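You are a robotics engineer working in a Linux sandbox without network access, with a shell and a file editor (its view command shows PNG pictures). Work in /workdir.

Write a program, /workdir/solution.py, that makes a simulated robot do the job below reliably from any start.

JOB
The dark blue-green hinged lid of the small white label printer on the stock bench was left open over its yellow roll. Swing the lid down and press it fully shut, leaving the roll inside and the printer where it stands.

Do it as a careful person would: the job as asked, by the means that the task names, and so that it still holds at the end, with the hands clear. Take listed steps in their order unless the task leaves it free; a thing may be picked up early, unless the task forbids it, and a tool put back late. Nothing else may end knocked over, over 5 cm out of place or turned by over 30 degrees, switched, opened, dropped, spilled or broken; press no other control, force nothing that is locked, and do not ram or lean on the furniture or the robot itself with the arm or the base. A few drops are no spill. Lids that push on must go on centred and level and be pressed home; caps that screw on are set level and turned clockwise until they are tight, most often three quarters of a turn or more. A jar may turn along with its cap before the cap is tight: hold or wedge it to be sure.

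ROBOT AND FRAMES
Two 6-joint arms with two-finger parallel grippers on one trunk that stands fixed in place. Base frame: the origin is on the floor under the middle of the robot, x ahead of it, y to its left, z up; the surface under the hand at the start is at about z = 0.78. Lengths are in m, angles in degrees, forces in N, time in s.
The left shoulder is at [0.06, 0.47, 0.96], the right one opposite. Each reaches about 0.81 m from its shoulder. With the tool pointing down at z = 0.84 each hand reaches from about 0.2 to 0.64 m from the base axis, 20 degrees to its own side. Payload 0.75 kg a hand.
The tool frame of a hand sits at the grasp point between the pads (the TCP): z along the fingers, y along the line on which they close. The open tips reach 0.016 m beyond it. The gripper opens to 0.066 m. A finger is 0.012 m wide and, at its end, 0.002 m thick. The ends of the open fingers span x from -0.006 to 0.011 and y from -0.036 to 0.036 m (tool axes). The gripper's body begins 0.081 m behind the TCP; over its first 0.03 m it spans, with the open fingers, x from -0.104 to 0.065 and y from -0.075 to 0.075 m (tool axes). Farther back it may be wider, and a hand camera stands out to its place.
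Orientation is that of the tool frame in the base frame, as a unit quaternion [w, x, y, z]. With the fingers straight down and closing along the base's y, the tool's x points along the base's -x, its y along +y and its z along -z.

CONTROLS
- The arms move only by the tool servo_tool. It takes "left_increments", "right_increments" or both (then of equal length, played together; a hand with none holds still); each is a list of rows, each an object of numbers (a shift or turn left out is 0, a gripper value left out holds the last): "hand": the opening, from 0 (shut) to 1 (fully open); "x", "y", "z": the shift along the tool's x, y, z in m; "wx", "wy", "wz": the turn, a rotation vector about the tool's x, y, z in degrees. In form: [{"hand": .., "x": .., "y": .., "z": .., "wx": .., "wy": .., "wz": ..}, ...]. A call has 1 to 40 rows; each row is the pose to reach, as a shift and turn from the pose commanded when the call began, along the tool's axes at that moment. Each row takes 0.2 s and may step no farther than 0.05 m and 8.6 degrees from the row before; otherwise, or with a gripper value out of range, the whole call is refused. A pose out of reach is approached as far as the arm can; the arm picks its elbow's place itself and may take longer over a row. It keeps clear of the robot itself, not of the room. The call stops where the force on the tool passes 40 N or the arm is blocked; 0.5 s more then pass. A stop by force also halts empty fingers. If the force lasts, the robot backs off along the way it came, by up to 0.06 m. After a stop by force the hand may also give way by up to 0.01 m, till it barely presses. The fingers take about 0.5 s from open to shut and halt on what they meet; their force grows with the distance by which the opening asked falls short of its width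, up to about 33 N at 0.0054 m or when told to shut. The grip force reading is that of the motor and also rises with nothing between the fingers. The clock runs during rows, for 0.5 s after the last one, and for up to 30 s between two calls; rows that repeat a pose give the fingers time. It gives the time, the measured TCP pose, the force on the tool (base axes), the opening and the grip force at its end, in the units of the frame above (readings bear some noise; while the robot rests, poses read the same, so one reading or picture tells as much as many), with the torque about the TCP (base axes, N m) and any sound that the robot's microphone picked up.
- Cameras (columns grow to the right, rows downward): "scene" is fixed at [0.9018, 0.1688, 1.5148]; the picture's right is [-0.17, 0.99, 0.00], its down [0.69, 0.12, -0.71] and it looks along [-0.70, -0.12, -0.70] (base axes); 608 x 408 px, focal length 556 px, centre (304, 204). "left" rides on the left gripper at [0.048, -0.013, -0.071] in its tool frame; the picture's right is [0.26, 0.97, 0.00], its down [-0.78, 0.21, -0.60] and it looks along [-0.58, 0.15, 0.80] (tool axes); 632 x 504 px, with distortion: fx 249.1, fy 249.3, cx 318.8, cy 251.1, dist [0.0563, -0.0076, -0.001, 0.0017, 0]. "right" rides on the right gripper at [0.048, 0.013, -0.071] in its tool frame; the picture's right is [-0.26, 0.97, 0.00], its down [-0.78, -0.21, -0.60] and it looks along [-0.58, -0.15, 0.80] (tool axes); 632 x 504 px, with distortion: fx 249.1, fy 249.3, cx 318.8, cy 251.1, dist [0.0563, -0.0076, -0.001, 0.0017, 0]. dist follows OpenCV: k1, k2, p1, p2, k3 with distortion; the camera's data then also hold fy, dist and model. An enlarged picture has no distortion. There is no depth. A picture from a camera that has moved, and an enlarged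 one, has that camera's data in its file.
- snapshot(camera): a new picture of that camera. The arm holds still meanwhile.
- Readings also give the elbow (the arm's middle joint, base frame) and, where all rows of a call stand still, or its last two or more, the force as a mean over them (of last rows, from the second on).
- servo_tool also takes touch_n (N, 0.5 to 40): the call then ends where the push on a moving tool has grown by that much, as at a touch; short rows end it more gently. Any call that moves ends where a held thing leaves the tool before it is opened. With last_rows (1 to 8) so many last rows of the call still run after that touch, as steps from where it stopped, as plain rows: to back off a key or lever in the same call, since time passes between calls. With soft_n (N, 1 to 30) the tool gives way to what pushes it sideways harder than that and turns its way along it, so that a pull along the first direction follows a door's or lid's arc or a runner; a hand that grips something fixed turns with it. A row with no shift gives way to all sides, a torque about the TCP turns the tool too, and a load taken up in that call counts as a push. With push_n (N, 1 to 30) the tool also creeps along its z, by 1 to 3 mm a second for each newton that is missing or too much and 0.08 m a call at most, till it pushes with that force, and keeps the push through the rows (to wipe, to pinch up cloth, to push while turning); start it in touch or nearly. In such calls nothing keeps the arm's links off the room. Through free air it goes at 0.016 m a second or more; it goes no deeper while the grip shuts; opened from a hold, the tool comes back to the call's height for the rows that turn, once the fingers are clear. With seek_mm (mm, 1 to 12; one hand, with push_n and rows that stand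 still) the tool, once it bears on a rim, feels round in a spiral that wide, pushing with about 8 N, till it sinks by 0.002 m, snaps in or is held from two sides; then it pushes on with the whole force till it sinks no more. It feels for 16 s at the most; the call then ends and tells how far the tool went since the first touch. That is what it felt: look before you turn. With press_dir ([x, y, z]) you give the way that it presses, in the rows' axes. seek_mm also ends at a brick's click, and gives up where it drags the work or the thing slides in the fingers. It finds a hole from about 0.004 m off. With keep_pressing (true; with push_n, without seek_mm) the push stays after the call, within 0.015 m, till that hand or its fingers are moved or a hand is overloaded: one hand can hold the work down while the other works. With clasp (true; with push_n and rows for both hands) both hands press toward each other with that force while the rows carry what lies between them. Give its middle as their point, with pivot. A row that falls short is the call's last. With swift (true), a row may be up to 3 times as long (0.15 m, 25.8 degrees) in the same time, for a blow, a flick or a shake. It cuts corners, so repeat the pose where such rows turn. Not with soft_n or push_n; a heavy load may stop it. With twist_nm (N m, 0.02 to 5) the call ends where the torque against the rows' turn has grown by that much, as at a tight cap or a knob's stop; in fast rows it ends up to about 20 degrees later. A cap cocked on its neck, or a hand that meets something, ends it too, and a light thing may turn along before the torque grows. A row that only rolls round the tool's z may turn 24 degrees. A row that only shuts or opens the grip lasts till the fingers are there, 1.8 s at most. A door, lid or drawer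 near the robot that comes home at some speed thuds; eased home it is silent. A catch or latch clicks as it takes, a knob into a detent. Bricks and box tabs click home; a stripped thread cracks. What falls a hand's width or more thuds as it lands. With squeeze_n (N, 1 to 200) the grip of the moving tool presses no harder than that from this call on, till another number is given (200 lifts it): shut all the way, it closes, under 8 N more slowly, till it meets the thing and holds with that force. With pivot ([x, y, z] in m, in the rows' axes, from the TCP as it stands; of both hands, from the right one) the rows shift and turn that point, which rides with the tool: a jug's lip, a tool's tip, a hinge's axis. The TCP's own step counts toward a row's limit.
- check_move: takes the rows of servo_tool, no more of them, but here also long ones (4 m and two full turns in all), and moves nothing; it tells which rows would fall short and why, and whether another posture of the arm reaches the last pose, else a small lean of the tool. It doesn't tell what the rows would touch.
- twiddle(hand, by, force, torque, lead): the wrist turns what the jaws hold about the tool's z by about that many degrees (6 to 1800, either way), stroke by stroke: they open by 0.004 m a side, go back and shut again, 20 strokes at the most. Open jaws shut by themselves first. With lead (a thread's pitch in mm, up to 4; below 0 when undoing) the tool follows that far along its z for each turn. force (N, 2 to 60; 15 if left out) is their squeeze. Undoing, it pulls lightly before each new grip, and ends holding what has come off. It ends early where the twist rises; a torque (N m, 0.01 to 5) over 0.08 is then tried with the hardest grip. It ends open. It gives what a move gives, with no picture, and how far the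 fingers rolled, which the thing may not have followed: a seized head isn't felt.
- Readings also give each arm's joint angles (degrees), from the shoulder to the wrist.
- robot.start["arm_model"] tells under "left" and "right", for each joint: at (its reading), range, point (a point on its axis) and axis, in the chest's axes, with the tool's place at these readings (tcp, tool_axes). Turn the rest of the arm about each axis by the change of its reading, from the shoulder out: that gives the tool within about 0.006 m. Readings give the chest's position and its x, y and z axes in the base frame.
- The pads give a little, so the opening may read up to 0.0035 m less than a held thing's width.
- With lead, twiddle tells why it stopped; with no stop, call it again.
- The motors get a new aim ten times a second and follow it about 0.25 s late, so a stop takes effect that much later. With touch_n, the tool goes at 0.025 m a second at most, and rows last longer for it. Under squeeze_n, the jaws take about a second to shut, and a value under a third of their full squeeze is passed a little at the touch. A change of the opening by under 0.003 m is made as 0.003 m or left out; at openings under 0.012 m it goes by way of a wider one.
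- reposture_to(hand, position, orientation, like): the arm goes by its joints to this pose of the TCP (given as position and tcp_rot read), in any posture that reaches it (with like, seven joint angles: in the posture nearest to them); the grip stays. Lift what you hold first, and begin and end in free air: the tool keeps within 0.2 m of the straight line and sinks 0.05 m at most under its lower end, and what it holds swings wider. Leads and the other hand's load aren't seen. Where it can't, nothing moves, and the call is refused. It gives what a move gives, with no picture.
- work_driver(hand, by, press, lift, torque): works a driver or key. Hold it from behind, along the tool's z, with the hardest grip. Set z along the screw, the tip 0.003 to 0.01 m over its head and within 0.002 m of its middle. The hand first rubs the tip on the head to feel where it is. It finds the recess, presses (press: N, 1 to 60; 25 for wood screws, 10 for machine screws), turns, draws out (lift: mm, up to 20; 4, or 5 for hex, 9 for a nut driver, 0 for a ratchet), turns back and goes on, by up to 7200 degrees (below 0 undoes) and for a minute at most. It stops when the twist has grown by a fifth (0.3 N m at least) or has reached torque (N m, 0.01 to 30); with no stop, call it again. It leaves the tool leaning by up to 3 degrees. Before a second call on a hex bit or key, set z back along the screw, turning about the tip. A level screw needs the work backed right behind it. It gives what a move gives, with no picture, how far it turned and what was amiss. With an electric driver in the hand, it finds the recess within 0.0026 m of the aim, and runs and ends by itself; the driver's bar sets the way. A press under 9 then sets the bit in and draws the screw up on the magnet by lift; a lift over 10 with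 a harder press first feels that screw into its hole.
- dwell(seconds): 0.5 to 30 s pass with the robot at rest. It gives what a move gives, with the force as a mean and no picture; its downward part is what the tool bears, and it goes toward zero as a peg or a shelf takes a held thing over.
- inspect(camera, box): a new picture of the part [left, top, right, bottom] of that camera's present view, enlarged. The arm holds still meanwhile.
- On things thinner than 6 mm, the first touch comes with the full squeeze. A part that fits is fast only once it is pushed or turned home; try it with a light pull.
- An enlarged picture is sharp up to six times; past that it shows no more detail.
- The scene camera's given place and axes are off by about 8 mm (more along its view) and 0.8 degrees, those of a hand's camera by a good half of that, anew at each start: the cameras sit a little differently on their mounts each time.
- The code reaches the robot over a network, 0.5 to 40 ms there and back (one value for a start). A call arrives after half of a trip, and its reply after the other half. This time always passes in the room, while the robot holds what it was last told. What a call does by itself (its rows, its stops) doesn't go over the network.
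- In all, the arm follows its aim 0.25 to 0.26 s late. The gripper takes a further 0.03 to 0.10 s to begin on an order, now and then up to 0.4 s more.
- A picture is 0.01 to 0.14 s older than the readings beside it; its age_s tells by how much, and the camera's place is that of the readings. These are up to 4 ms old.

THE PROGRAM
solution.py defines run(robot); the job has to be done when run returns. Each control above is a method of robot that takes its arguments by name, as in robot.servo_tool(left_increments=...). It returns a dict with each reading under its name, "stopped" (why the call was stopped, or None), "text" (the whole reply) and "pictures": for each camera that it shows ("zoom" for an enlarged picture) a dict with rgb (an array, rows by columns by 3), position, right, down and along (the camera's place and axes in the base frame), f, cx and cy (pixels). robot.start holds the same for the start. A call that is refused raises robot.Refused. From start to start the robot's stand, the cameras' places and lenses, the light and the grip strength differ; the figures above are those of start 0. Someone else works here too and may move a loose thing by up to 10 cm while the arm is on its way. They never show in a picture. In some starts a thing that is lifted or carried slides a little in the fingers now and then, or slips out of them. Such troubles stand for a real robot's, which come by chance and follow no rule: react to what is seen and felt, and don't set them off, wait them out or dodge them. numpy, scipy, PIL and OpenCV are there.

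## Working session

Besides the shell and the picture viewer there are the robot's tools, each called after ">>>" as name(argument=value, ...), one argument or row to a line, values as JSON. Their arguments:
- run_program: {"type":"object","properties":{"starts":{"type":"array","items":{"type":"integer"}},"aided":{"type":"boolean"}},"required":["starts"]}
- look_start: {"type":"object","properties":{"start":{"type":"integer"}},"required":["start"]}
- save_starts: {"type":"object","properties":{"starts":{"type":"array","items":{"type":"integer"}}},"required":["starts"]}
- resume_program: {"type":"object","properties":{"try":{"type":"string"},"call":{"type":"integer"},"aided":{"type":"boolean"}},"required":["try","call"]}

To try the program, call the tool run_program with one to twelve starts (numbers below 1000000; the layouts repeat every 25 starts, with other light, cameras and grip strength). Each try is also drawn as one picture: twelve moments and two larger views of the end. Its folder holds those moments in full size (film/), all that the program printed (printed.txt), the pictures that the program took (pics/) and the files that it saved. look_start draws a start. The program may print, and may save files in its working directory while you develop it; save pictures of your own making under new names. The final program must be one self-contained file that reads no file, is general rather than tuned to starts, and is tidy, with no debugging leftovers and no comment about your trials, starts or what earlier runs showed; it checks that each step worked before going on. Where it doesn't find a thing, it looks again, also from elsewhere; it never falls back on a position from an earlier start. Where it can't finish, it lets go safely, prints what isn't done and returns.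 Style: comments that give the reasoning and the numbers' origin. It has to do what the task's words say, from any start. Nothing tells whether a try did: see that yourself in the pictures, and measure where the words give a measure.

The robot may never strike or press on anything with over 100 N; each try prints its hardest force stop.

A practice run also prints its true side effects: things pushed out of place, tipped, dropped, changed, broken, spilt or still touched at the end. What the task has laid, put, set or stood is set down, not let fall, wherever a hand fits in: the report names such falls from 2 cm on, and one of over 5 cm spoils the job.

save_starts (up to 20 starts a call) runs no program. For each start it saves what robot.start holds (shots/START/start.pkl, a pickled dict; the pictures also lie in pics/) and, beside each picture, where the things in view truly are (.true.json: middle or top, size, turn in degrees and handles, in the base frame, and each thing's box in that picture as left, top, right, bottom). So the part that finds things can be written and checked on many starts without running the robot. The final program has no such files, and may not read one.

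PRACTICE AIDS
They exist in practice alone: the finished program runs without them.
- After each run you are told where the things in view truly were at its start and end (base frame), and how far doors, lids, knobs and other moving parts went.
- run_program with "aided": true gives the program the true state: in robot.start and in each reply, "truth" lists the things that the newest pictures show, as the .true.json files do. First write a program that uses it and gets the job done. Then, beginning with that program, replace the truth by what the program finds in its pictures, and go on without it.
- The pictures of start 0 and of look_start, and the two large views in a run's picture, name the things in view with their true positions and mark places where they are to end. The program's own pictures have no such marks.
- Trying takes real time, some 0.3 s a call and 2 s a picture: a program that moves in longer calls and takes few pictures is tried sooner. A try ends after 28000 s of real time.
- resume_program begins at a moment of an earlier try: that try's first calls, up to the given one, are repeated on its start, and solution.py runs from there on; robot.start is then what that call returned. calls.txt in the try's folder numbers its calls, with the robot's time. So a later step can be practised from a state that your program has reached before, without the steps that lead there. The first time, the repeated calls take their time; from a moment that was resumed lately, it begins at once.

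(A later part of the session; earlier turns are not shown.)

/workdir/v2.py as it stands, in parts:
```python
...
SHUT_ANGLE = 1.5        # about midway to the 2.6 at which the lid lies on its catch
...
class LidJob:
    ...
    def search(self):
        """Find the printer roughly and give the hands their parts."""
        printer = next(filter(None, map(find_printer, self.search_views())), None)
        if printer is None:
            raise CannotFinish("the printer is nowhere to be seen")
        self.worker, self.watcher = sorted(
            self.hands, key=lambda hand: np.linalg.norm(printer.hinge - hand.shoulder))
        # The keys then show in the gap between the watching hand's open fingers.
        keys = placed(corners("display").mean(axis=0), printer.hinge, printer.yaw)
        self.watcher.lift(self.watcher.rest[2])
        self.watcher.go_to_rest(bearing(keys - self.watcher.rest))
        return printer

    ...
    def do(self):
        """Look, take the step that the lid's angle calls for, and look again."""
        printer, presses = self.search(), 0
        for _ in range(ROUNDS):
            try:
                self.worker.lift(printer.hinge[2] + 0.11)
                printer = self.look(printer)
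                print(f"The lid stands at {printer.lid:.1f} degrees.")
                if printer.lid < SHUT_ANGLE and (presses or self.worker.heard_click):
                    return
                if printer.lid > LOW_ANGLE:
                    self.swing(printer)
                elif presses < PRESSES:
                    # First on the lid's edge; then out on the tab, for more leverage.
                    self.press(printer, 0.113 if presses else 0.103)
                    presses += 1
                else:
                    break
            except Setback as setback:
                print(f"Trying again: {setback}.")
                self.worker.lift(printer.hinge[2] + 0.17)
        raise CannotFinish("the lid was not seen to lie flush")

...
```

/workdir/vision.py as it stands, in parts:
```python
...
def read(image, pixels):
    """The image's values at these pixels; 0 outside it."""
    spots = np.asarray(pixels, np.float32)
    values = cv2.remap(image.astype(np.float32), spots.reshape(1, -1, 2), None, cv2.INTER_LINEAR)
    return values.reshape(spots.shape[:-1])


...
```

>>> run_program(
  starts=[111],
  aided=true,
)

```text
start 111: the program ran to its end; ended at 50 s after 55 calls; force stops 0; side effects: none; picture: runs/010_start111/film.png
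truly, at the start (base frame, m): printer lid middle [0.572, 0.05, 0.906], turned to 100.1 degrees (shut 0.0, open 105.0); print key middle [0.389, 0.02, 0.851], slid to -0.0 (shut 0.0, open 0.004); printer power switch middle [0.389, 0.072, 0.856], slid to 0.014 (shut 0.0, open 0.014); surface spray trigger middle [0.548, 0.26, 1.005], turned to -0.0 degrees (shut 0.0, open 20.0); label printer middle [0.438, 0.05, 0.815], turned -90.0 degrees; label roll middle [0.483, 0.05, 0.826], turned 0.0 degrees; surface spray middle [0.585, 0.26, 0.915], turned 0.0 degrees; sponge middle [0.58, -0.115, 0.796]; label printer cord middle [0.556, 0.137, 0.796]
truly, at the end (base frame, m): printer lid middle [0.484, 0.05, 0.872], turned to -0.0 degrees (shut 0.0, open 105.0); surface spray trigger middle [0.548, 0.26, 1.005], turned to -0.0 degrees (shut 0.0, open 20.0); printer power switch middle [0.389, 0.072, 0.856], slid to 0.014 (shut 0.0, open 0.014); print key middle [0.389, 0.02, 0.852], slid to -0.0 (shut 0.0, open 0.004); label printer middle [0.438, 0.05, 0.815], turned -90.0 degrees; surface spray middle [0.585, 0.26, 0.915], turned 0.0 degrees; kitchen scale tare button middle [0.549, -0.315, 0.799], slid to -0.0 (shut 0.0, open 0.002); label printer cord middle [0.556, 0.137, 0.796]; sponge middle [0.58, -0.115, 0.796]
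truly, parts that move: printer lid turns from 0 (shut) to 105 (open) degrees: 100.1 at the start, -0 to 100.1 on the way, -0 at the end; print key slides from 0 (shut) to 4 (open) mm: -0 at the start, -0 to -0 on the way, -0 at the end; printer power switch slides from 0 (shut) to 14 (open) mm: 14 at the start, 14 to 14 on the way, 14 at the end; surface spray trigger turns from 0 (shut) to 20 (open) degrees: -0 at the start, -0 to -0 on the way, -0 at the end; kitchen scale tare button slides from 0 (shut) to 2 (open) mm: -0 at the start, -0 to -0 on the way, -0 at the end; top drawer slides from 0 (shut) to 475 (open) mm: 0 at the start, 0 to 0 on the way, 0 at the end; second drawer slides from 0 (shut) to 475 (open) mm: 0 at the start, 0 to 0 on the way, 0 at the end
  view [0.3189 0.0644 1.0732] [0.54836929 0.04765338 0.85066156] yaw -0.3 lid 99.7 deck 0.97 lid 0.87
  view [0.3478 0.0624 1.0748] [0.54869003 0.04882372 0.85199554] yaw -0.2 lid 100.3 deck 0.98 lid 0.97
The lid stands at 100.3 degrees.
Trying again: faked stop.
  view [0.3498 0.0609 1.0765] [0.54526067 0.04947714 0.85173656] yaw -1.3 lid 53.2 deck 1.00 lid 0.24
  view [0.3447 0.0641 1.0783] [0.54508737 0.04839228 0.85061762] yaw -1.4 lid 53.4 deck 1.00 lid 0.31
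  view [0.2761 0.052  1.0723] [0.54828369 0.04566866 0.84789946] yaw -1.3 lid 54.6 deck 1.00 lid 0.50
The lid stands at 54.6 degrees.
  view [0.3541 0.0617 1.052 ] [0.54948405 0.04567603 0.85200237] yaw -1.4 lid 4.3 deck 1.00 lid 0.64
The lid stands at 4.3 degrees.
  view [0.353  0.0617 1.0565] [0.54942523 0.04629887 0.85179183] yaw -1.4 lid -0.4 deck 0.98 lid 0.74
The lid stands at -0.4 degrees.
The lid is shut and its catch clicked.
```

```bash
cd /workdir && (cat v2.py; sed 's/^FORCE_FAINT = False/FORCE_FAINT = True/; s/poses\[:5\]/poses[:7]/' faults2.txt) > solution.py
```

```text
(no output)
```

>>> run_program(
  starts=[114,113,109],
  aided=true,
)

```text
start 114: the program ran to its end; ended at 59 s after 86 calls; force stops 0; side effects: none; picture: runs/011_start114/film.png
truly, at the start (base frame, m): printer lid middle [0.572, 0.05, 0.906], turned to 100.1 degrees (shut 0.0, open 105.0); surface spray trigger middle [0.548, 0.26, 1.005], turned to -0.0 degrees (shut 0.0, open 20.0); print key middle [0.389, 0.02, 0.851], slid to -0.0 (shut 0.0, open 0.004); printer power switch middle [0.389, 0.072, 0.856], slid to 0.014 (shut 0.0, open 0.014); label printer middle [0.438, 0.05, 0.815], turned -90.0 degrees; label roll middle [0.483, 0.05, 0.826], turned 0.0 degrees; surface spray middle [0.585, 0.26, 0.915], turned 0.0 degrees; label printer cord middle [0.556, 0.137, 0.796]; sponge middle [0.58, -0.115, 0.796]; label printer plug middle [0.64, 0.18, 0.801], turned -91.0 degrees
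truly, at the end (base frame, m): printer lid middle [0.484, 0.05, 0.872], turned to -0.0 degrees (shut 0.0, open 105.0); surface spray trigger middle [0.548, 0.26, 1.005], turned to -0.0 degrees (shut 0.0, open 20.0); printer power switch middle [0.389, 0.072, 0.856], slid to 0.014 (shut 0.0, open 0.014); print key middle [0.389, 0.02, 0.852], slid to -0.0 (shut 0.0, open 0.004); label printer middle [0.438, 0.05, 0.815], turned -90.0 degrees; surface spray middle [0.585, 0.26, 0.915], turned 0.0 degrees; label printer cord middle [0.556, 0.137, 0.796]; kitchen scale tare button middle [0.549, -0.315, 0.799], slid to -0.0 (shut 0.0, open 0.002); sponge middle [0.58, -0.115, 0.796]
truly, parts that move: printer lid turns from 0 (shut) to 105 (open) degrees: 100.1 at the start, -0 to 100.1 on the way, -0 at the end; surface spray trigger turns from 0 (shut) to 20 (open) degrees: -0 at the start, -0 to -0 on the way, -0 at the end; print key slides from 0 (shut) to 4 (open) mm: -0 at the start, -0 to -0 on the way, -0 at the end; printer power switch slides from 0 (shut) to 14 (open) mm: 14 at the start, 14 to 14 on the way, 14 at the end; top drawer slides from 0 (shut) to 475 (open) mm: 0 at the start, 0 to 0 on the way, 0 at the end; kitchen scale tare button slides from 0 (shut) to 2 (open) mm: -0 at the start, -0 to -0 on the way, -0 at the end; second drawer slides from 0 (shut) to 475 (open) mm: 0 at the start, 0 to 0 on the way, 0 at the end
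  view [0.3227 0.0531 1.0835] [0.54747005 0.05428986 0.8399665 ] yaw 1.4 lid 101.1 deck 1.00 lid 0.97
  view [0.3475 0.0601 1.0766] [0.54949415 0.0530962  0.84225218] yaw 1.4 lid 100.9 deck 0.98 lid 0.92
  view [0.284  0.0443 1.0572] [0.54735741 0.05477531 0.83878646] yaw 1.4 lid 101.3 deck 1.00 lid 0.74
  view [0.3291 0.0595 1.0893] [0.54917818 0.05354837 0.84123314] yaw 1.5 lid 100.9 deck 0.98 lid 0.89
The lid stands at 101.0 degrees.
Trying again: faked stop.
  view [0.3507 0.0588 1.064 ] [0.55037652 0.05097551 0.84175942] yaw 0.7 lid 31.1 deck 0.98 lid 0.55
  view [0.3506 0.0589 1.0616] [0.55025708 0.0512287  0.84207606] yaw 0.8 lid 31.4 deck 0.98 lid 0.49
  view [0.2803 0.0445 1.06  ] [0.54892673 0.05276578 0.84056849] yaw 0.7 lid 31.1 deck 1.00 lid 0.31
  view [0.3258 0.0598 1.0987] [0.54994915 0.05075187 0.84212105] yaw 0.6 lid 30.4 deck 0.98 lid 0.56
The lid stands at 31.1 degrees.
  view [0.3556 0.0575 1.0525] [0.55113523 0.05036234 0.84236587] yaw 0.6 lid 2.6 deck 0.94 lid 0.56
  view [0.3553 0.0575 1.0534] [0.55058743 0.05025176 0.84162746] yaw 0.6 lid 2.6 deck 0.96 lid 0.56
  view [0.2866 0.0449 1.0532] [0.54902768 0.05225392 0.84118092] yaw 0.8 lid 1.8 deck 1.00 lid 0.90
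  view [0.332  0.0581 1.0928] [0.55127822 0.04912218 0.84245237] yaw 0.6 lid 2.5 deck 0.95 lid 0.81
The lid stands at 2.5 degrees.
  view [0.3561 0.0561 1.0533] [0.55127575 0.04970031 0.84253379] yaw 0.6 lid -0.1 deck 1.00 lid 0.61
  view [0.3561 0.0561 1.0533] [0.55167616 0.05033352 0.84256133] yaw 0.6 lid 0.2 deck 1.00 lid 0.62
  view [0.2878 0.0433 1.0532] [0.54988806 0.05274985 0.83998388] yaw 0.8 lid 0.7 deck 0.95 lid 0.92
  view [0.3327 0.0579 1.0923] [0.55161443 0.04839488 0.84244875] yaw 0.6 lid -0.2 deck 0.98 lid 0.78
The lid stands at 0.1 degrees.
The lid is shut and its catch clicked.

start 113: the program ran to its end; ended at 59 s after 86 calls; force stops 0; side effects: none; picture: runs/011_start113/film.png
truly, at the start (base frame, m): printer lid middle [0.522, 0.05, 0.906], turned to 100.1 degrees (shut 0.0, open 105.0); printer power switch middle [0.339, 0.072, 0.856], slid to 0.014 (shut 0.0, open 0.014); print key middle [0.339, 0.02, 0.851], slid to -0.0 (shut 0.0, open 0.004); surface spray trigger middle [0.498, 0.26, 1.005], turned to -0.0 degrees (shut 0.0, open 20.0); label printer middle [0.388, 0.05, 0.815], turned -90.0 degrees; label roll middle [0.433, 0.05, 0.826], turned 0.0 degrees; surface spray middle [0.535, 0.26, 0.915], turned 0.0 degrees; label printer cord middle [0.506, 0.137, 0.796]; sponge middle [0.53, -0.115, 0.796]; kitchen scale tare button middle [0.499, -0.315, 0.799], slid to -0.0 (shut 0.0, open 0.002); label printer plug middle [0.59, 0.18, 0.801], turned -91.0 degrees; kitchen scale middle [0.585, -0.26, 0.789], turned -90.0 degrees
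truly, at the end (base frame, m): printer lid middle [0.434, 0.05, 0.872], turned to -0.0 degrees (shut 0.0, open 105.0); surface spray trigger middle [0.498, 0.26, 1.005], turned to -0.0 degrees (shut 0.0, open 20.0); printer power switch middle [0.339, 0.072, 0.856], slid to 0.014 (shut 0.0, open 0.014); print key middle [0.339, 0.02, 0.852], slid to -0.0 (shut 0.0, open 0.004); surface spray middle [0.535, 0.26, 0.915], turned 0.0 degrees; label printer middle [0.388, 0.05, 0.815], turned -90.0 degrees; label printer cord middle [0.506, 0.137, 0.796]; kitchen scale tare button middle [0.499, -0.315, 0.799], slid to -0.0 (shut 0.0, open 0.002); sponge middle [0.53, -0.115, 0.796]; label printer plug middle [0.59, 0.18, 0.801], turned -91.0 degrees; kitchen scale middle [0.585, -0.26, 0.789], turned -90.0 degrees; soft roll pack middle [0.515, -0.425, 0.794], turned -82.0 degrees
truly, parts that move: printer lid turns from 0 (shut) to 105 (open) degrees: 100.1 at the start, -0 to 100.1 on the way, -0 at the end; printer power switch slides from 0 (shut) to 14 (open) mm: 14 at the start, 14 to 14 on the way, 14 at the end; print key slides from 0 (shut) to 4 (open) mm: -0 at the start, -0 to -0 on the way, -0 at the end; surface spray trigger turns from 0 (shut) to 20 (open) degrees: -0 at the start, -0 to -0 on the way, -0 at the end; kitchen scale tare button slides from 0 (shut) to 2 (open) mm: -0 at the start, -0 to -0 on the way, -0 at the end; top drawer slides from 0 (shut) to 475 (open) mm: 0 at the start, 0 to 0 on the way, 0 at the end
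  view [0.303  0.0613 1.0847] [0.48620612 0.04389293 0.84677224] yaw 2.2 lid 100.5 deck 1.00 lid 0.95
  view [0.2944 0.0429 1.0837] [0.48471809 0.04318129 0.84847788] yaw 2.2 lid 100.6 deck 1.00 lid 0.89
  view [0.2189 0.0308 1.0642] [0.48236024 0.0455539  0.84524899] yaw 2.2 lid 100.4 deck 1.00 lid 0.76
  view [0.267  0.0454 1.1139] [0.48522509 0.04367307 0.84876271] yaw 2.1 lid 100.3 deck 1.00 lid 0.89
The lid stands at 100.5 degrees.
Trying again: faked stop.
  view [0.2954 0.0394 1.0813] [0.48578583 0.04262196 0.84798391] yaw 2.2 lid 31.4 deck 1.00 lid 0.61
  view [0.2954 0.0395 1.0813] [0.48616048 0.04249966 0.84826869] yaw 2.2 lid 31.3 deck 1.00 lid 0.61
  view [0.2192 0.0274 1.0668] [0.48341179 0.0453098  0.84723778] yaw 2.3 lid 31.5 deck 1.00 lid 0.34
  view [0.2666 0.043  1.1234] [0.48518486 0.04227814 0.84849201] yaw 2.1 lid 31.2 deck 1.00 lid 0.61
The lid stands at 31.3 degrees.
  view [0.2966 0.0361 1.0626] [0.48683363 0.04188541 0.84839403] yaw 2.2 lid 5.9 deck 1.00 lid 0.79
  view [0.2968 0.0355 1.0646] [0.48657146 0.04098061 0.84850133] yaw 2.3 lid 6.0 deck 1.00 lid 0.79
  view [0.22   0.0268 1.0586] [0.48272309 0.04461334 0.84927089] yaw 2.2 lid 3.3 deck 1.00 lid 0.87
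  view [0.2683 0.0408 1.1091] [0.48657658 0.04248763 0.84866572] yaw 2.2 lid 5.9 deck 1.00 lid 0.81
The lid stands at 5.9 degrees.
  view [0.2984 0.0359 1.0626] [0.4875333  0.04272516 0.84831098] yaw 2.1 lid -0.2 deck 1.00 lid 0.83
  view [0.2979 0.0358 1.0651] [0.48769453 0.04099305 0.84819764] yaw 2.1 lid 0.7 deck 1.00 lid 0.81
  view [0.2221 0.0246 1.0584] [0.48414974 0.04422099 0.84579167] yaw 2.2 lid 0.5 deck 0.92 lid 0.95
  view [0.2701 0.0394 1.1104] [0.48908632 0.04311504 0.84983306] yaw 2.0 lid 0.5 deck 1.00 lid 0.78
The lid stands at 0.5 degrees.
The lid is shut and its catch clicked.

start 109: the program ran to its end; ended at 57 s after 84 calls; force stops 0; side effects: none; picture: runs/011_start109/film.png
truly, at the start (base frame, m): printer lid middle [0.572, 0.1, 0.906], turned to 100.1 degrees (shut 0.0, open 105.0); surface spray trigger middle [0.548, 0.31, 1.005], turned to -0.0 degrees (shut 0.0, open 20.0); printer power switch middle [0.389, 0.122, 0.856], slid to 0.014 (shut 0.0, open 0.014); print key middle [0.389, 0.07, 0.851], slid to -0.0 (shut 0.0, open 0.004); label printer middle [0.438, 0.1, 0.815], turned -90.0 degrees; label roll middle [0.483, 0.1, 0.826], turned 0.0 degrees; surface spray middle [0.585, 0.31, 0.915], turned 0.0 degrees; label printer cord middle [0.556, 0.187, 0.796]; label printer plug middle [0.64, 0.23, 0.801], turned -91.0 degrees; sponge middle [0.58, -0.065, 0.796]; kitchen scale tare button middle [0.549, -0.265, 0.799], slid to -0.0 (shut 0.0, open 0.002); top drawer middle [0.511, 0.105, 0.671], slid to 0.0 (shut 0.0, open 0.475)
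truly, at the end (base frame, m): printer lid middle [0.484, 0.1, 0.872], turned to -0.0 degrees (shut 0.0, open 105.0); printer power switch middle [0.389, 0.122, 0.856], slid to 0.014 (shut 0.0, open 0.014); print key middle [0.389, 0.07, 0.852], slid to -0.0 (shut 0.0, open 0.004); surface spray trigger middle [0.548, 0.31, 1.005], turned to -0.0 degrees (shut 0.0, open 20.0); label printer middle [0.438, 0.1, 0.815], turned -90.0 degrees; surface spray middle [0.585, 0.31, 0.915], turned 0.0 degrees; kitchen scale tare button middle [0.549, -0.265, 0.799], slid to -0.0 (shut 0.0, open 0.002); label printer cord middle [0.556, 0.187, 0.796]
truly, parts that move: printer lid turns from 0 (shut) to 105 (open) degrees: 100.1 at the start, -0 to 100.1 on the way, -0 at the end; surface spray trigger turns from 0 (shut) to 20 (open) degrees: -0 at the start, -0 to -0 on the way, -0 at the end; printer power switch slides from 0 (shut) to 14 (open) mm: 14 at the start, 14 to 14 on the way, 14 at the end; print key slides from 0 (shut) to 4 (open) mm: -0 at the start, -0 to -0 on the way, -0 at the end; kitchen scale tare button slides from 0 (shut) to 2 (open) mm: -0 at the start, -0 to -0 on the way, -0 at the end; top drawer slides from 0 (shut) to 475 (open) mm: 0 at the start, 0 to 0 on the way, 0 at the end; second drawer slides from 0 (shut) to 475 (open) mm: 0 at the start, 0 to 0 on the way, 0 at the end
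  view [0.3438 0.0937 1.0877] [0.54833191 0.09030513 0.83997636] yaw -3.6 lid 100.8 deck 1.00 lid 0.89
  view [0.3575 0.1025 1.0811] [0.54669232 0.09016211 0.83893876] yaw -3.6 lid 100.8 deck 1.00 lid 0.89
  view [0.2813 0.1046 1.0551] [0.54729569 0.08318484 0.83721978] yaw -5.1 lid 100.8 deck 1.00 lid 0.76
  view [0.3367 0.1034 1.1147] [0.54787397 0.09086472 0.83923202] yaw -3.2 lid 100.9 deck 1.00 lid 0.92
The lid stands at 100.8 degrees.
Trying again: faked stop.
  view [0.3581 0.1012 1.077 ] [0.54701448 0.08930986 0.83881004] yaw -3.6 lid 31.8 deck 1.00 lid 0.57
  view [0.3577 0.1017 1.0771] [0.5477158  0.08937198 0.83919478] yaw -3.6 lid 31.6 deck 1.00 lid 0.57
  view [0.2807 0.1058 1.062 ] [0.54924311 0.08227984 0.83992684] yaw -5.2 lid 31.9 deck 1.00 lid 0.36
  view [0.3326 0.1061 1.1244] [0.54836713 0.09052363 0.83820106] yaw -3.2 lid 31.2 deck 1.00 lid 0.50
The lid stands at 31.7 degrees.
  view [0.3642 0.0991 1.0513] [0.54817772 0.09005788 0.83948346] yaw -4.0 lid 3.1 deck 1.00 lid 0.69
  view [0.363  0.101  1.0554] [0.54807287 0.0903439  0.83903947] yaw -4.1 lid 2.8 deck 1.00 lid 0.70
  view [0.282  0.1072 1.0482] [0.54789077 0.08162284 0.83911308] yaw -5.1 lid 1.7 deck 0.97 lid 0.87
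  view [0.3354 0.1037 1.1093] [0.55064685 0.09221849 0.83860294] yaw -3.4 lid 2.9 deck 0.86 lid 0.59
The lid stands at 2.9 degrees.
  view [0.366  0.1012 1.0545] [0.54756584 0.08964592 0.83847492] yaw -4.1 lid -0.0 deck 1.00 lid 0.65
  view [0.3623 0.1012 1.0575] [0.54840038 0.08957514 0.84012511] yaw -4.1 lid -0.3 deck 1.00 lid 0.68
  view [0.2836 0.1071 1.0493] [0.5487914  0.08258251 0.83803416] yaw -5.0 lid 0.4 deck 0.94 lid 0.85
  view [0.3358 0.1044 1.1089] [0.55146003 0.09075623 0.8393173 ] yaw -3.3 lid 0.5 deck 1.00 lid 0.62
The lid stands at 0.2 degrees.
The lid is shut and its catch clicked.
```

```bash
cd /workdir && python3 - <<'EOF'
s=open('v2.py').read()
old='''                if printer.lid < SHUT_ANGLE and (presses or self.worker.heard_click):
                    return
'''
new='''                # Lying on the catch and shut look much alike: with no click, press twice.
                if printer.lid < SHUT_ANGLE and (self.worker.heard_click or presses >= 2):
                    return
'''
assert old in s
s=s.replace(old,new)
open('v2.py','w').write(s)
t=s.replace("key=lambda hand: np.linalg.norm(printer.hinge - hand.shoulder))","key=lambda hand: -np.linalg.norm(printer.hinge - hand.shoulder))")
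assert t!=s
open('solution.py','w').write(t+open('harness.txt').read())
EOF
```

```text
(no output)
```

>>> run_program(
  starts=[110,113,108],
  aided=true,
)

```text
start 110: the program ran to its end; ended at 39 s after 33 calls; force stops 0; side effects: none; picture: runs/012_start110/film.png
truly, at the start (base frame, m): printer lid middle [0.522, 0.05, 0.906], turned to 100.1 degrees (shut 0.0, open 105.0); surface spray trigger middle [0.498, 0.26, 1.005], turned to -0.0 degrees (shut 0.0, open 20.0); print key middle [0.339, 0.02, 0.851], slid to -0.0 (shut 0.0, open 0.004); printer power switch middle [0.339, 0.072, 0.856], slid to 0.014 (shut 0.0, open 0.014); label printer middle [0.388, 0.05, 0.815], turned -90.0 degrees; label roll middle [0.433, 0.05, 0.826], turned 0.0 degrees; surface spray middle [0.535, 0.26, 0.915], turned 0.0 degrees; sponge middle [0.53, -0.115, 0.796]; label printer cord middle [0.506, 0.137, 0.796]; label printer plug middle [0.59, 0.18, 0.801], turned -91.0 degrees
truly, at the end (base frame, m): printer lid middle [0.435, 0.052, 0.872], turned to -0.0 degrees (shut 0.0, open 105.0); surface spray trigger middle [0.498, 0.26, 1.005], turned to -0.0 degrees (shut 0.0, open 20.0); printer power switch middle [0.34, 0.074, 0.856], slid to 0.014 (shut 0.0, open 0.014); print key middle [0.34, 0.022, 0.851], slid to -0.0 (shut 0.0, open 0.004); surface spray middle [0.535, 0.26, 0.915], turned 0.0 degrees; label printer middle [0.389, 0.052, 0.815], turned -90.0 degrees; kitchen scale tare button middle [0.499, -0.315, 0.799], slid to -0.0 (shut 0.0, open 0.002); label printer cord middle [0.507, 0.139, 0.796]; sponge middle [0.53, -0.115, 0.796]; label printer plug middle [0.59, 0.18, 0.801], turned -92.0 degrees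; soft roll pack middle [0.515, -0.425, 0.794], turned -82.0 degrees; kitchen scale middle [0.585, -0.26, 0.789], turned -90.0 degrees
truly, parts that move: printer lid turns from 0 (shut) to 105 (open) degrees: 100.1 at the start, -0 to 100.1 on the way, -0 at the end; surface spray trigger turns from 0 (shut) to 20 (open) degrees: -0 at the start, -0 to -0 on the way, -0 at the end; print key slides from 0 (shut) to 4 (open) mm: -0 at the start, -0 to -0 on the way, -0 at the end; printer power switch slides from 0 (shut) to 14 (open) mm: 14 at the start, 14 to 14 on the way, 14 at the end; kitchen scale tare button slides from 0 (shut) to 2 (open) mm: -0 at the start, -0 to -0 on the way, -0 at the end
The lid stands at 100.4 degrees.
The lid stands at 5.2 degrees.
  press 0.103 tip [0.387 0.051 0.947] F [-15.2, -23.4, -5.5] None None
  press 0.103 tip [0.388 0.052 0.918] F [4.8, 7.1, 5.1] None None
  press 0.103 tip [0.387 0.052 0.887] F [6.1, 10.2, 14.2] None None
  press 0.103 tip [0.388 0.052 0.886] F [6.2, 8.0, 16.7] None None
  press 0.103 tip [0.388 0.052 0.886] F [1.7, 3.0, 19.0] None None
  press 0.103 tip [0.387 0.052 0.886] F [2.0, 3.0, 21.5] None None
  press 0.103 tip [0.388 0.053 0.886] F [0.8, 0.9, 23.3] None None
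  press 0.103 tip [0.388 0.053 0.885] F [-1.1, -1.5, 22.5] None None
  press 0.103 tip [0.387 0.054 0.883] F [-0.1, -2.0, 25.5] click None
The lid stands at 0.6 degrees.
The lid is shut and its catch clicked.

start 113: the program ran to its end; ended at 36 s after 30 calls; force stops 0; side effects: none; picture: runs/012_start113/film.png
truly, at the start (base frame, m): printer lid middle [0.522, 0.05, 0.906], turned to 100.1 degrees (shut 0.0, open 105.0); printer power switch middle [0.339, 0.072, 0.856], slid to 0.014 (shut 0.0, open 0.014); print key middle [0.339, 0.02, 0.851], slid to -0.0 (shut 0.0, open 0.004); surface spray trigger middle [0.498, 0.26, 1.005], turned to -0.0 degrees (shut 0.0, open 20.0); label printer middle [0.388, 0.05, 0.815], turned -90.0 degrees; label roll middle [0.433, 0.05, 0.826], turned 0.0 degrees; surface spray middle [0.535, 0.26, 0.915], turned 0.0 degrees; label printer cord middle [0.506, 0.137, 0.796]; sponge middle [0.53, -0.115, 0.796]; kitchen scale tare button middle [0.499, -0.315, 0.799], slid to -0.0 (shut 0.0, open 0.002); label printer plug middle [0.59, 0.18, 0.801], turned -91.0 degrees; kitchen scale middle [0.585, -0.26, 0.789], turned -90.0 degrees
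truly, at the end (base frame, m): printer lid middle [0.434, 0.05, 0.872], turned to -0.0 degrees (shut 0.0, open 105.0); surface spray trigger middle [0.498, 0.26, 1.005], turned to -0.0 degrees (shut 0.0, open 20.0); printer power switch middle [0.339, 0.072, 0.856], slid to 0.014 (shut 0.0, open 0.014); print key middle [0.339, 0.02, 0.852], slid to -0.0 (shut 0.0, open 0.004); surface spray middle [0.535, 0.26, 0.915], turned 0.0 degrees; label printer middle [0.388, 0.05, 0.815], turned -90.0 degrees; kitchen scale tare button middle [0.499, -0.315, 0.799], slid to -0.0 (shut 0.0, open 0.002); label printer cord middle [0.506, 0.137, 0.796]; sponge middle [0.53, -0.115, 0.796]; label printer plug middle [0.59, 0.18, 0.801], turned -91.0 degrees; kitchen scale middle [0.585, -0.26, 0.789], turned -90.0 degrees; soft roll pack middle [0.515, -0.425, 0.794], turned -82.0 degrees
truly, parts that move: printer lid turns from 0 (shut) to 105 (open) degrees: 100.1 at the start, -0 to 100.1 on the way, -0 at the end; printer power switch slides from 0 (shut) to 14 (open) mm: 14 at the start, 14 to 14 on the way, 14 at the end; print key slides from 0 (shut) to 4 (open) mm: -0 at the start, -0 to -0 on the way, -0 at the end; surface spray trigger turns from 0 (shut) to 20 (open) degrees: -0 at the start, -0 to -0 on the way, -0 at the end; kitchen scale tare button slides from 0 (shut) to 2 (open) mm: -0 at the start, -0 to -0 on the way, -0 at the end; top drawer slides from 0 (shut) to 475 (open) mm: 0 at the start, 0 to 0 on the way, 0 at the end
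The lid stands at 99.7 degrees.
The lid stands at 2.6 degrees.
  press 0.103 tip [0.403 0.05  0.936] F [-15.7, -23.7, -5.5] None None
  press 0.103 tip [0.405 0.051 0.912] F [1.5, 3.0, 5.3] None None
  press 0.103 tip [0.405 0.051 0.885] F [7.1, 8.7, 17.7] None None
  press 0.103 tip [0.405 0.052 0.885] F [5.9, 8.1, 19.3] None None
  press 0.103 tip [0.406 0.053 0.885] F [0.1, -2.2, 16.9] None None
  press 0.103 tip [0.406 0.053 0.883] F [0.8, 1.4, 18.5] click None
The lid stands at 0.4 degrees.
The lid is shut and its catch clicked.

start 108: the program ran to its end; ended at 8 s after 7 calls; force stops 0; side effects: none; picture: runs/012_start108/film.png
truly, at the start (base frame, m): printer lid middle [0.572, 0.05, 0.906], turned to 100.1 degrees (shut 0.0, open 105.0); print key middle [0.389, 0.02, 0.851], slid to -0.0 (shut 0.0, open 0.004); printer power switch middle [0.389, 0.072, 0.856], slid to 0.014 (shut 0.0, open 0.014); surface spray trigger middle [0.548, 0.26, 1.005], turned to -0.0 degrees (shut 0.0, open 20.0); label printer middle [0.438, 0.05, 0.815], turned -90.0 degrees; label roll middle [0.483, 0.05, 0.826], turned 0.0 degrees; surface spray middle [0.585, 0.26, 0.915], turned 0.0 degrees; sponge middle [0.58, -0.115, 0.796]; label printer cord middle [0.556, 0.137, 0.796]
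truly, at the end (base frame, m): printer lid middle [0.572, 0.05, 0.906], turned to 100.1 degrees (shut 0.0, open 105.0); surface spray trigger middle [0.548, 0.26, 1.005], turned to -0.0 degrees (shut 0.0, open 20.0); printer power switch middle [0.389, 0.072, 0.856], slid to 0.014 (shut 0.0, open 0.014); print key middle [0.389, 0.02, 0.851], slid to -0.0 (shut 0.0, open 0.004); label printer middle [0.438, 0.05, 0.815], turned -90.0 degrees; label roll middle [0.483, 0.05, 0.826], turned 0.0 degrees; surface spray middle [0.585, 0.26, 0.915], turned 0.0 degrees; label printer cord middle [0.556, 0.137, 0.796]; kitchen scale tare button middle [0.549, -0.315, 0.799], slid to -0.0 (shut 0.0, open 0.002); sponge middle [0.58, -0.115, 0.796]
truly, parts that move: printer lid turns from 0 (shut) to 105 (open) degrees: 100.1 at the start, 100.1 to 100.1 on the way, 100.1 at the end; print key slides from 0 (shut) to 4 (open) mm: -0 at the start, -0 to -0 on the way, -0 at the end; printer power switch slides from 0 (shut) to 14 (open) mm: 14 at the start, 14 to 14 on the way, 14 at the end; surface spray trigger turns from 0 (shut) to 20 (open) degrees: -0 at the start, -0 to -0 on the way, -0 at the end; top drawer slides from 0 (shut) to 475 (open) mm: 0 at the start, 0 to 0 on the way, 0 at the end; kitchen scale tare button slides from 0 (shut) to 2 (open) mm: -0 at the start, -0 to -0 on the way, -0 at the end
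The lid stands at 99.3 degrees.
Not done, the lid may not be shut: the printer is out of reach.
```

```bash
cd /workdir && cp v2.py solution.py && diff v1.py solution.py; awk 'length>100{print FNR": "length}' solution.py; python3 -m pyflakes solution.py 2>&1 | head; python3 -c "import solution"; grep -n -i -E "harness|fake|open\(|truth" solution.py
```

```text
401,404c401,406
<         # From the first place the whole printer shows between the open fingers,
<         # whose tips are 0.03 higher than the open lid. The others are second tries.
<         for place in ((-0.14, 0.0, 0.15), (-0.14, 0.0, 0.15), (-0.16, 0.0, 0.19), (-0.12, 0.0, 0.17)):
<             tip = placed(place, printer.hinge, printer.yaw)
---
>         faint = []
>         # From the first place the whole printer shows between the open fingers, whose
>         # tips are 0.03 higher than the open lid. It comes twice, since one picture may
>         # only serve to correct the aim; then follow a flatter view and a higher one.
>         for x, z in ((-0.14, 0.15), (-0.14, 0.15), (-0.22, 0.14), (-0.16, 0.19)):
>             tip = placed((x, 0.0, z), printer.hinge, printer.yaw)
413,415c415,418
<             as_expected = np.linalg.norm(seen.hinge - printer.hinge) < 0.04
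<             if as_expected and seen.deck_seen > 0.7 and seen.lid_seen > 0.45:
<                 return seen
---
>             if np.linalg.norm(seen.hinge - printer.hinge) < 0.04 and seen.deck_seen > 0.7:
>                 if seen.lid_seen > 0.45:
>                     return seen
>                 faint.append(seen)
417c420,424
<         raise Setback("no clear view of the lid")
---
>         # Edge-on or in glare the lid shows little outline: then the views must agree.
>         angles = [seen.lid for seen in faint]
>         if len(angles) < 3 or np.ptp(angles) > 5:
>             raise Setback("no clear view of the lid")
>         return faint[-1]._replace(lid=np.median(angles))
461,462c468,469
<         # The arm yields about 1 mm to each newton, so a step adds about 4.
<         for depth in np.arange(0.0, 0.05, 0.004):
---
>         # The soft joints yield 1 to 2.5 mm to each newton, so a step adds 4 at most.
>         for depth in np.arange(0.0, 0.062, 0.004):
482c489,490
<                 if printer.lid < SHUT_ANGLE and (presses or self.worker.heard_click):
---
>                 # Lying on the catch and shut look much alike: with no click, press twice.
>                 if printer.lid < SHUT_ANGLE and (self.worker.heard_click or presses >= 2):
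python3.13: No module named pyflakes
```

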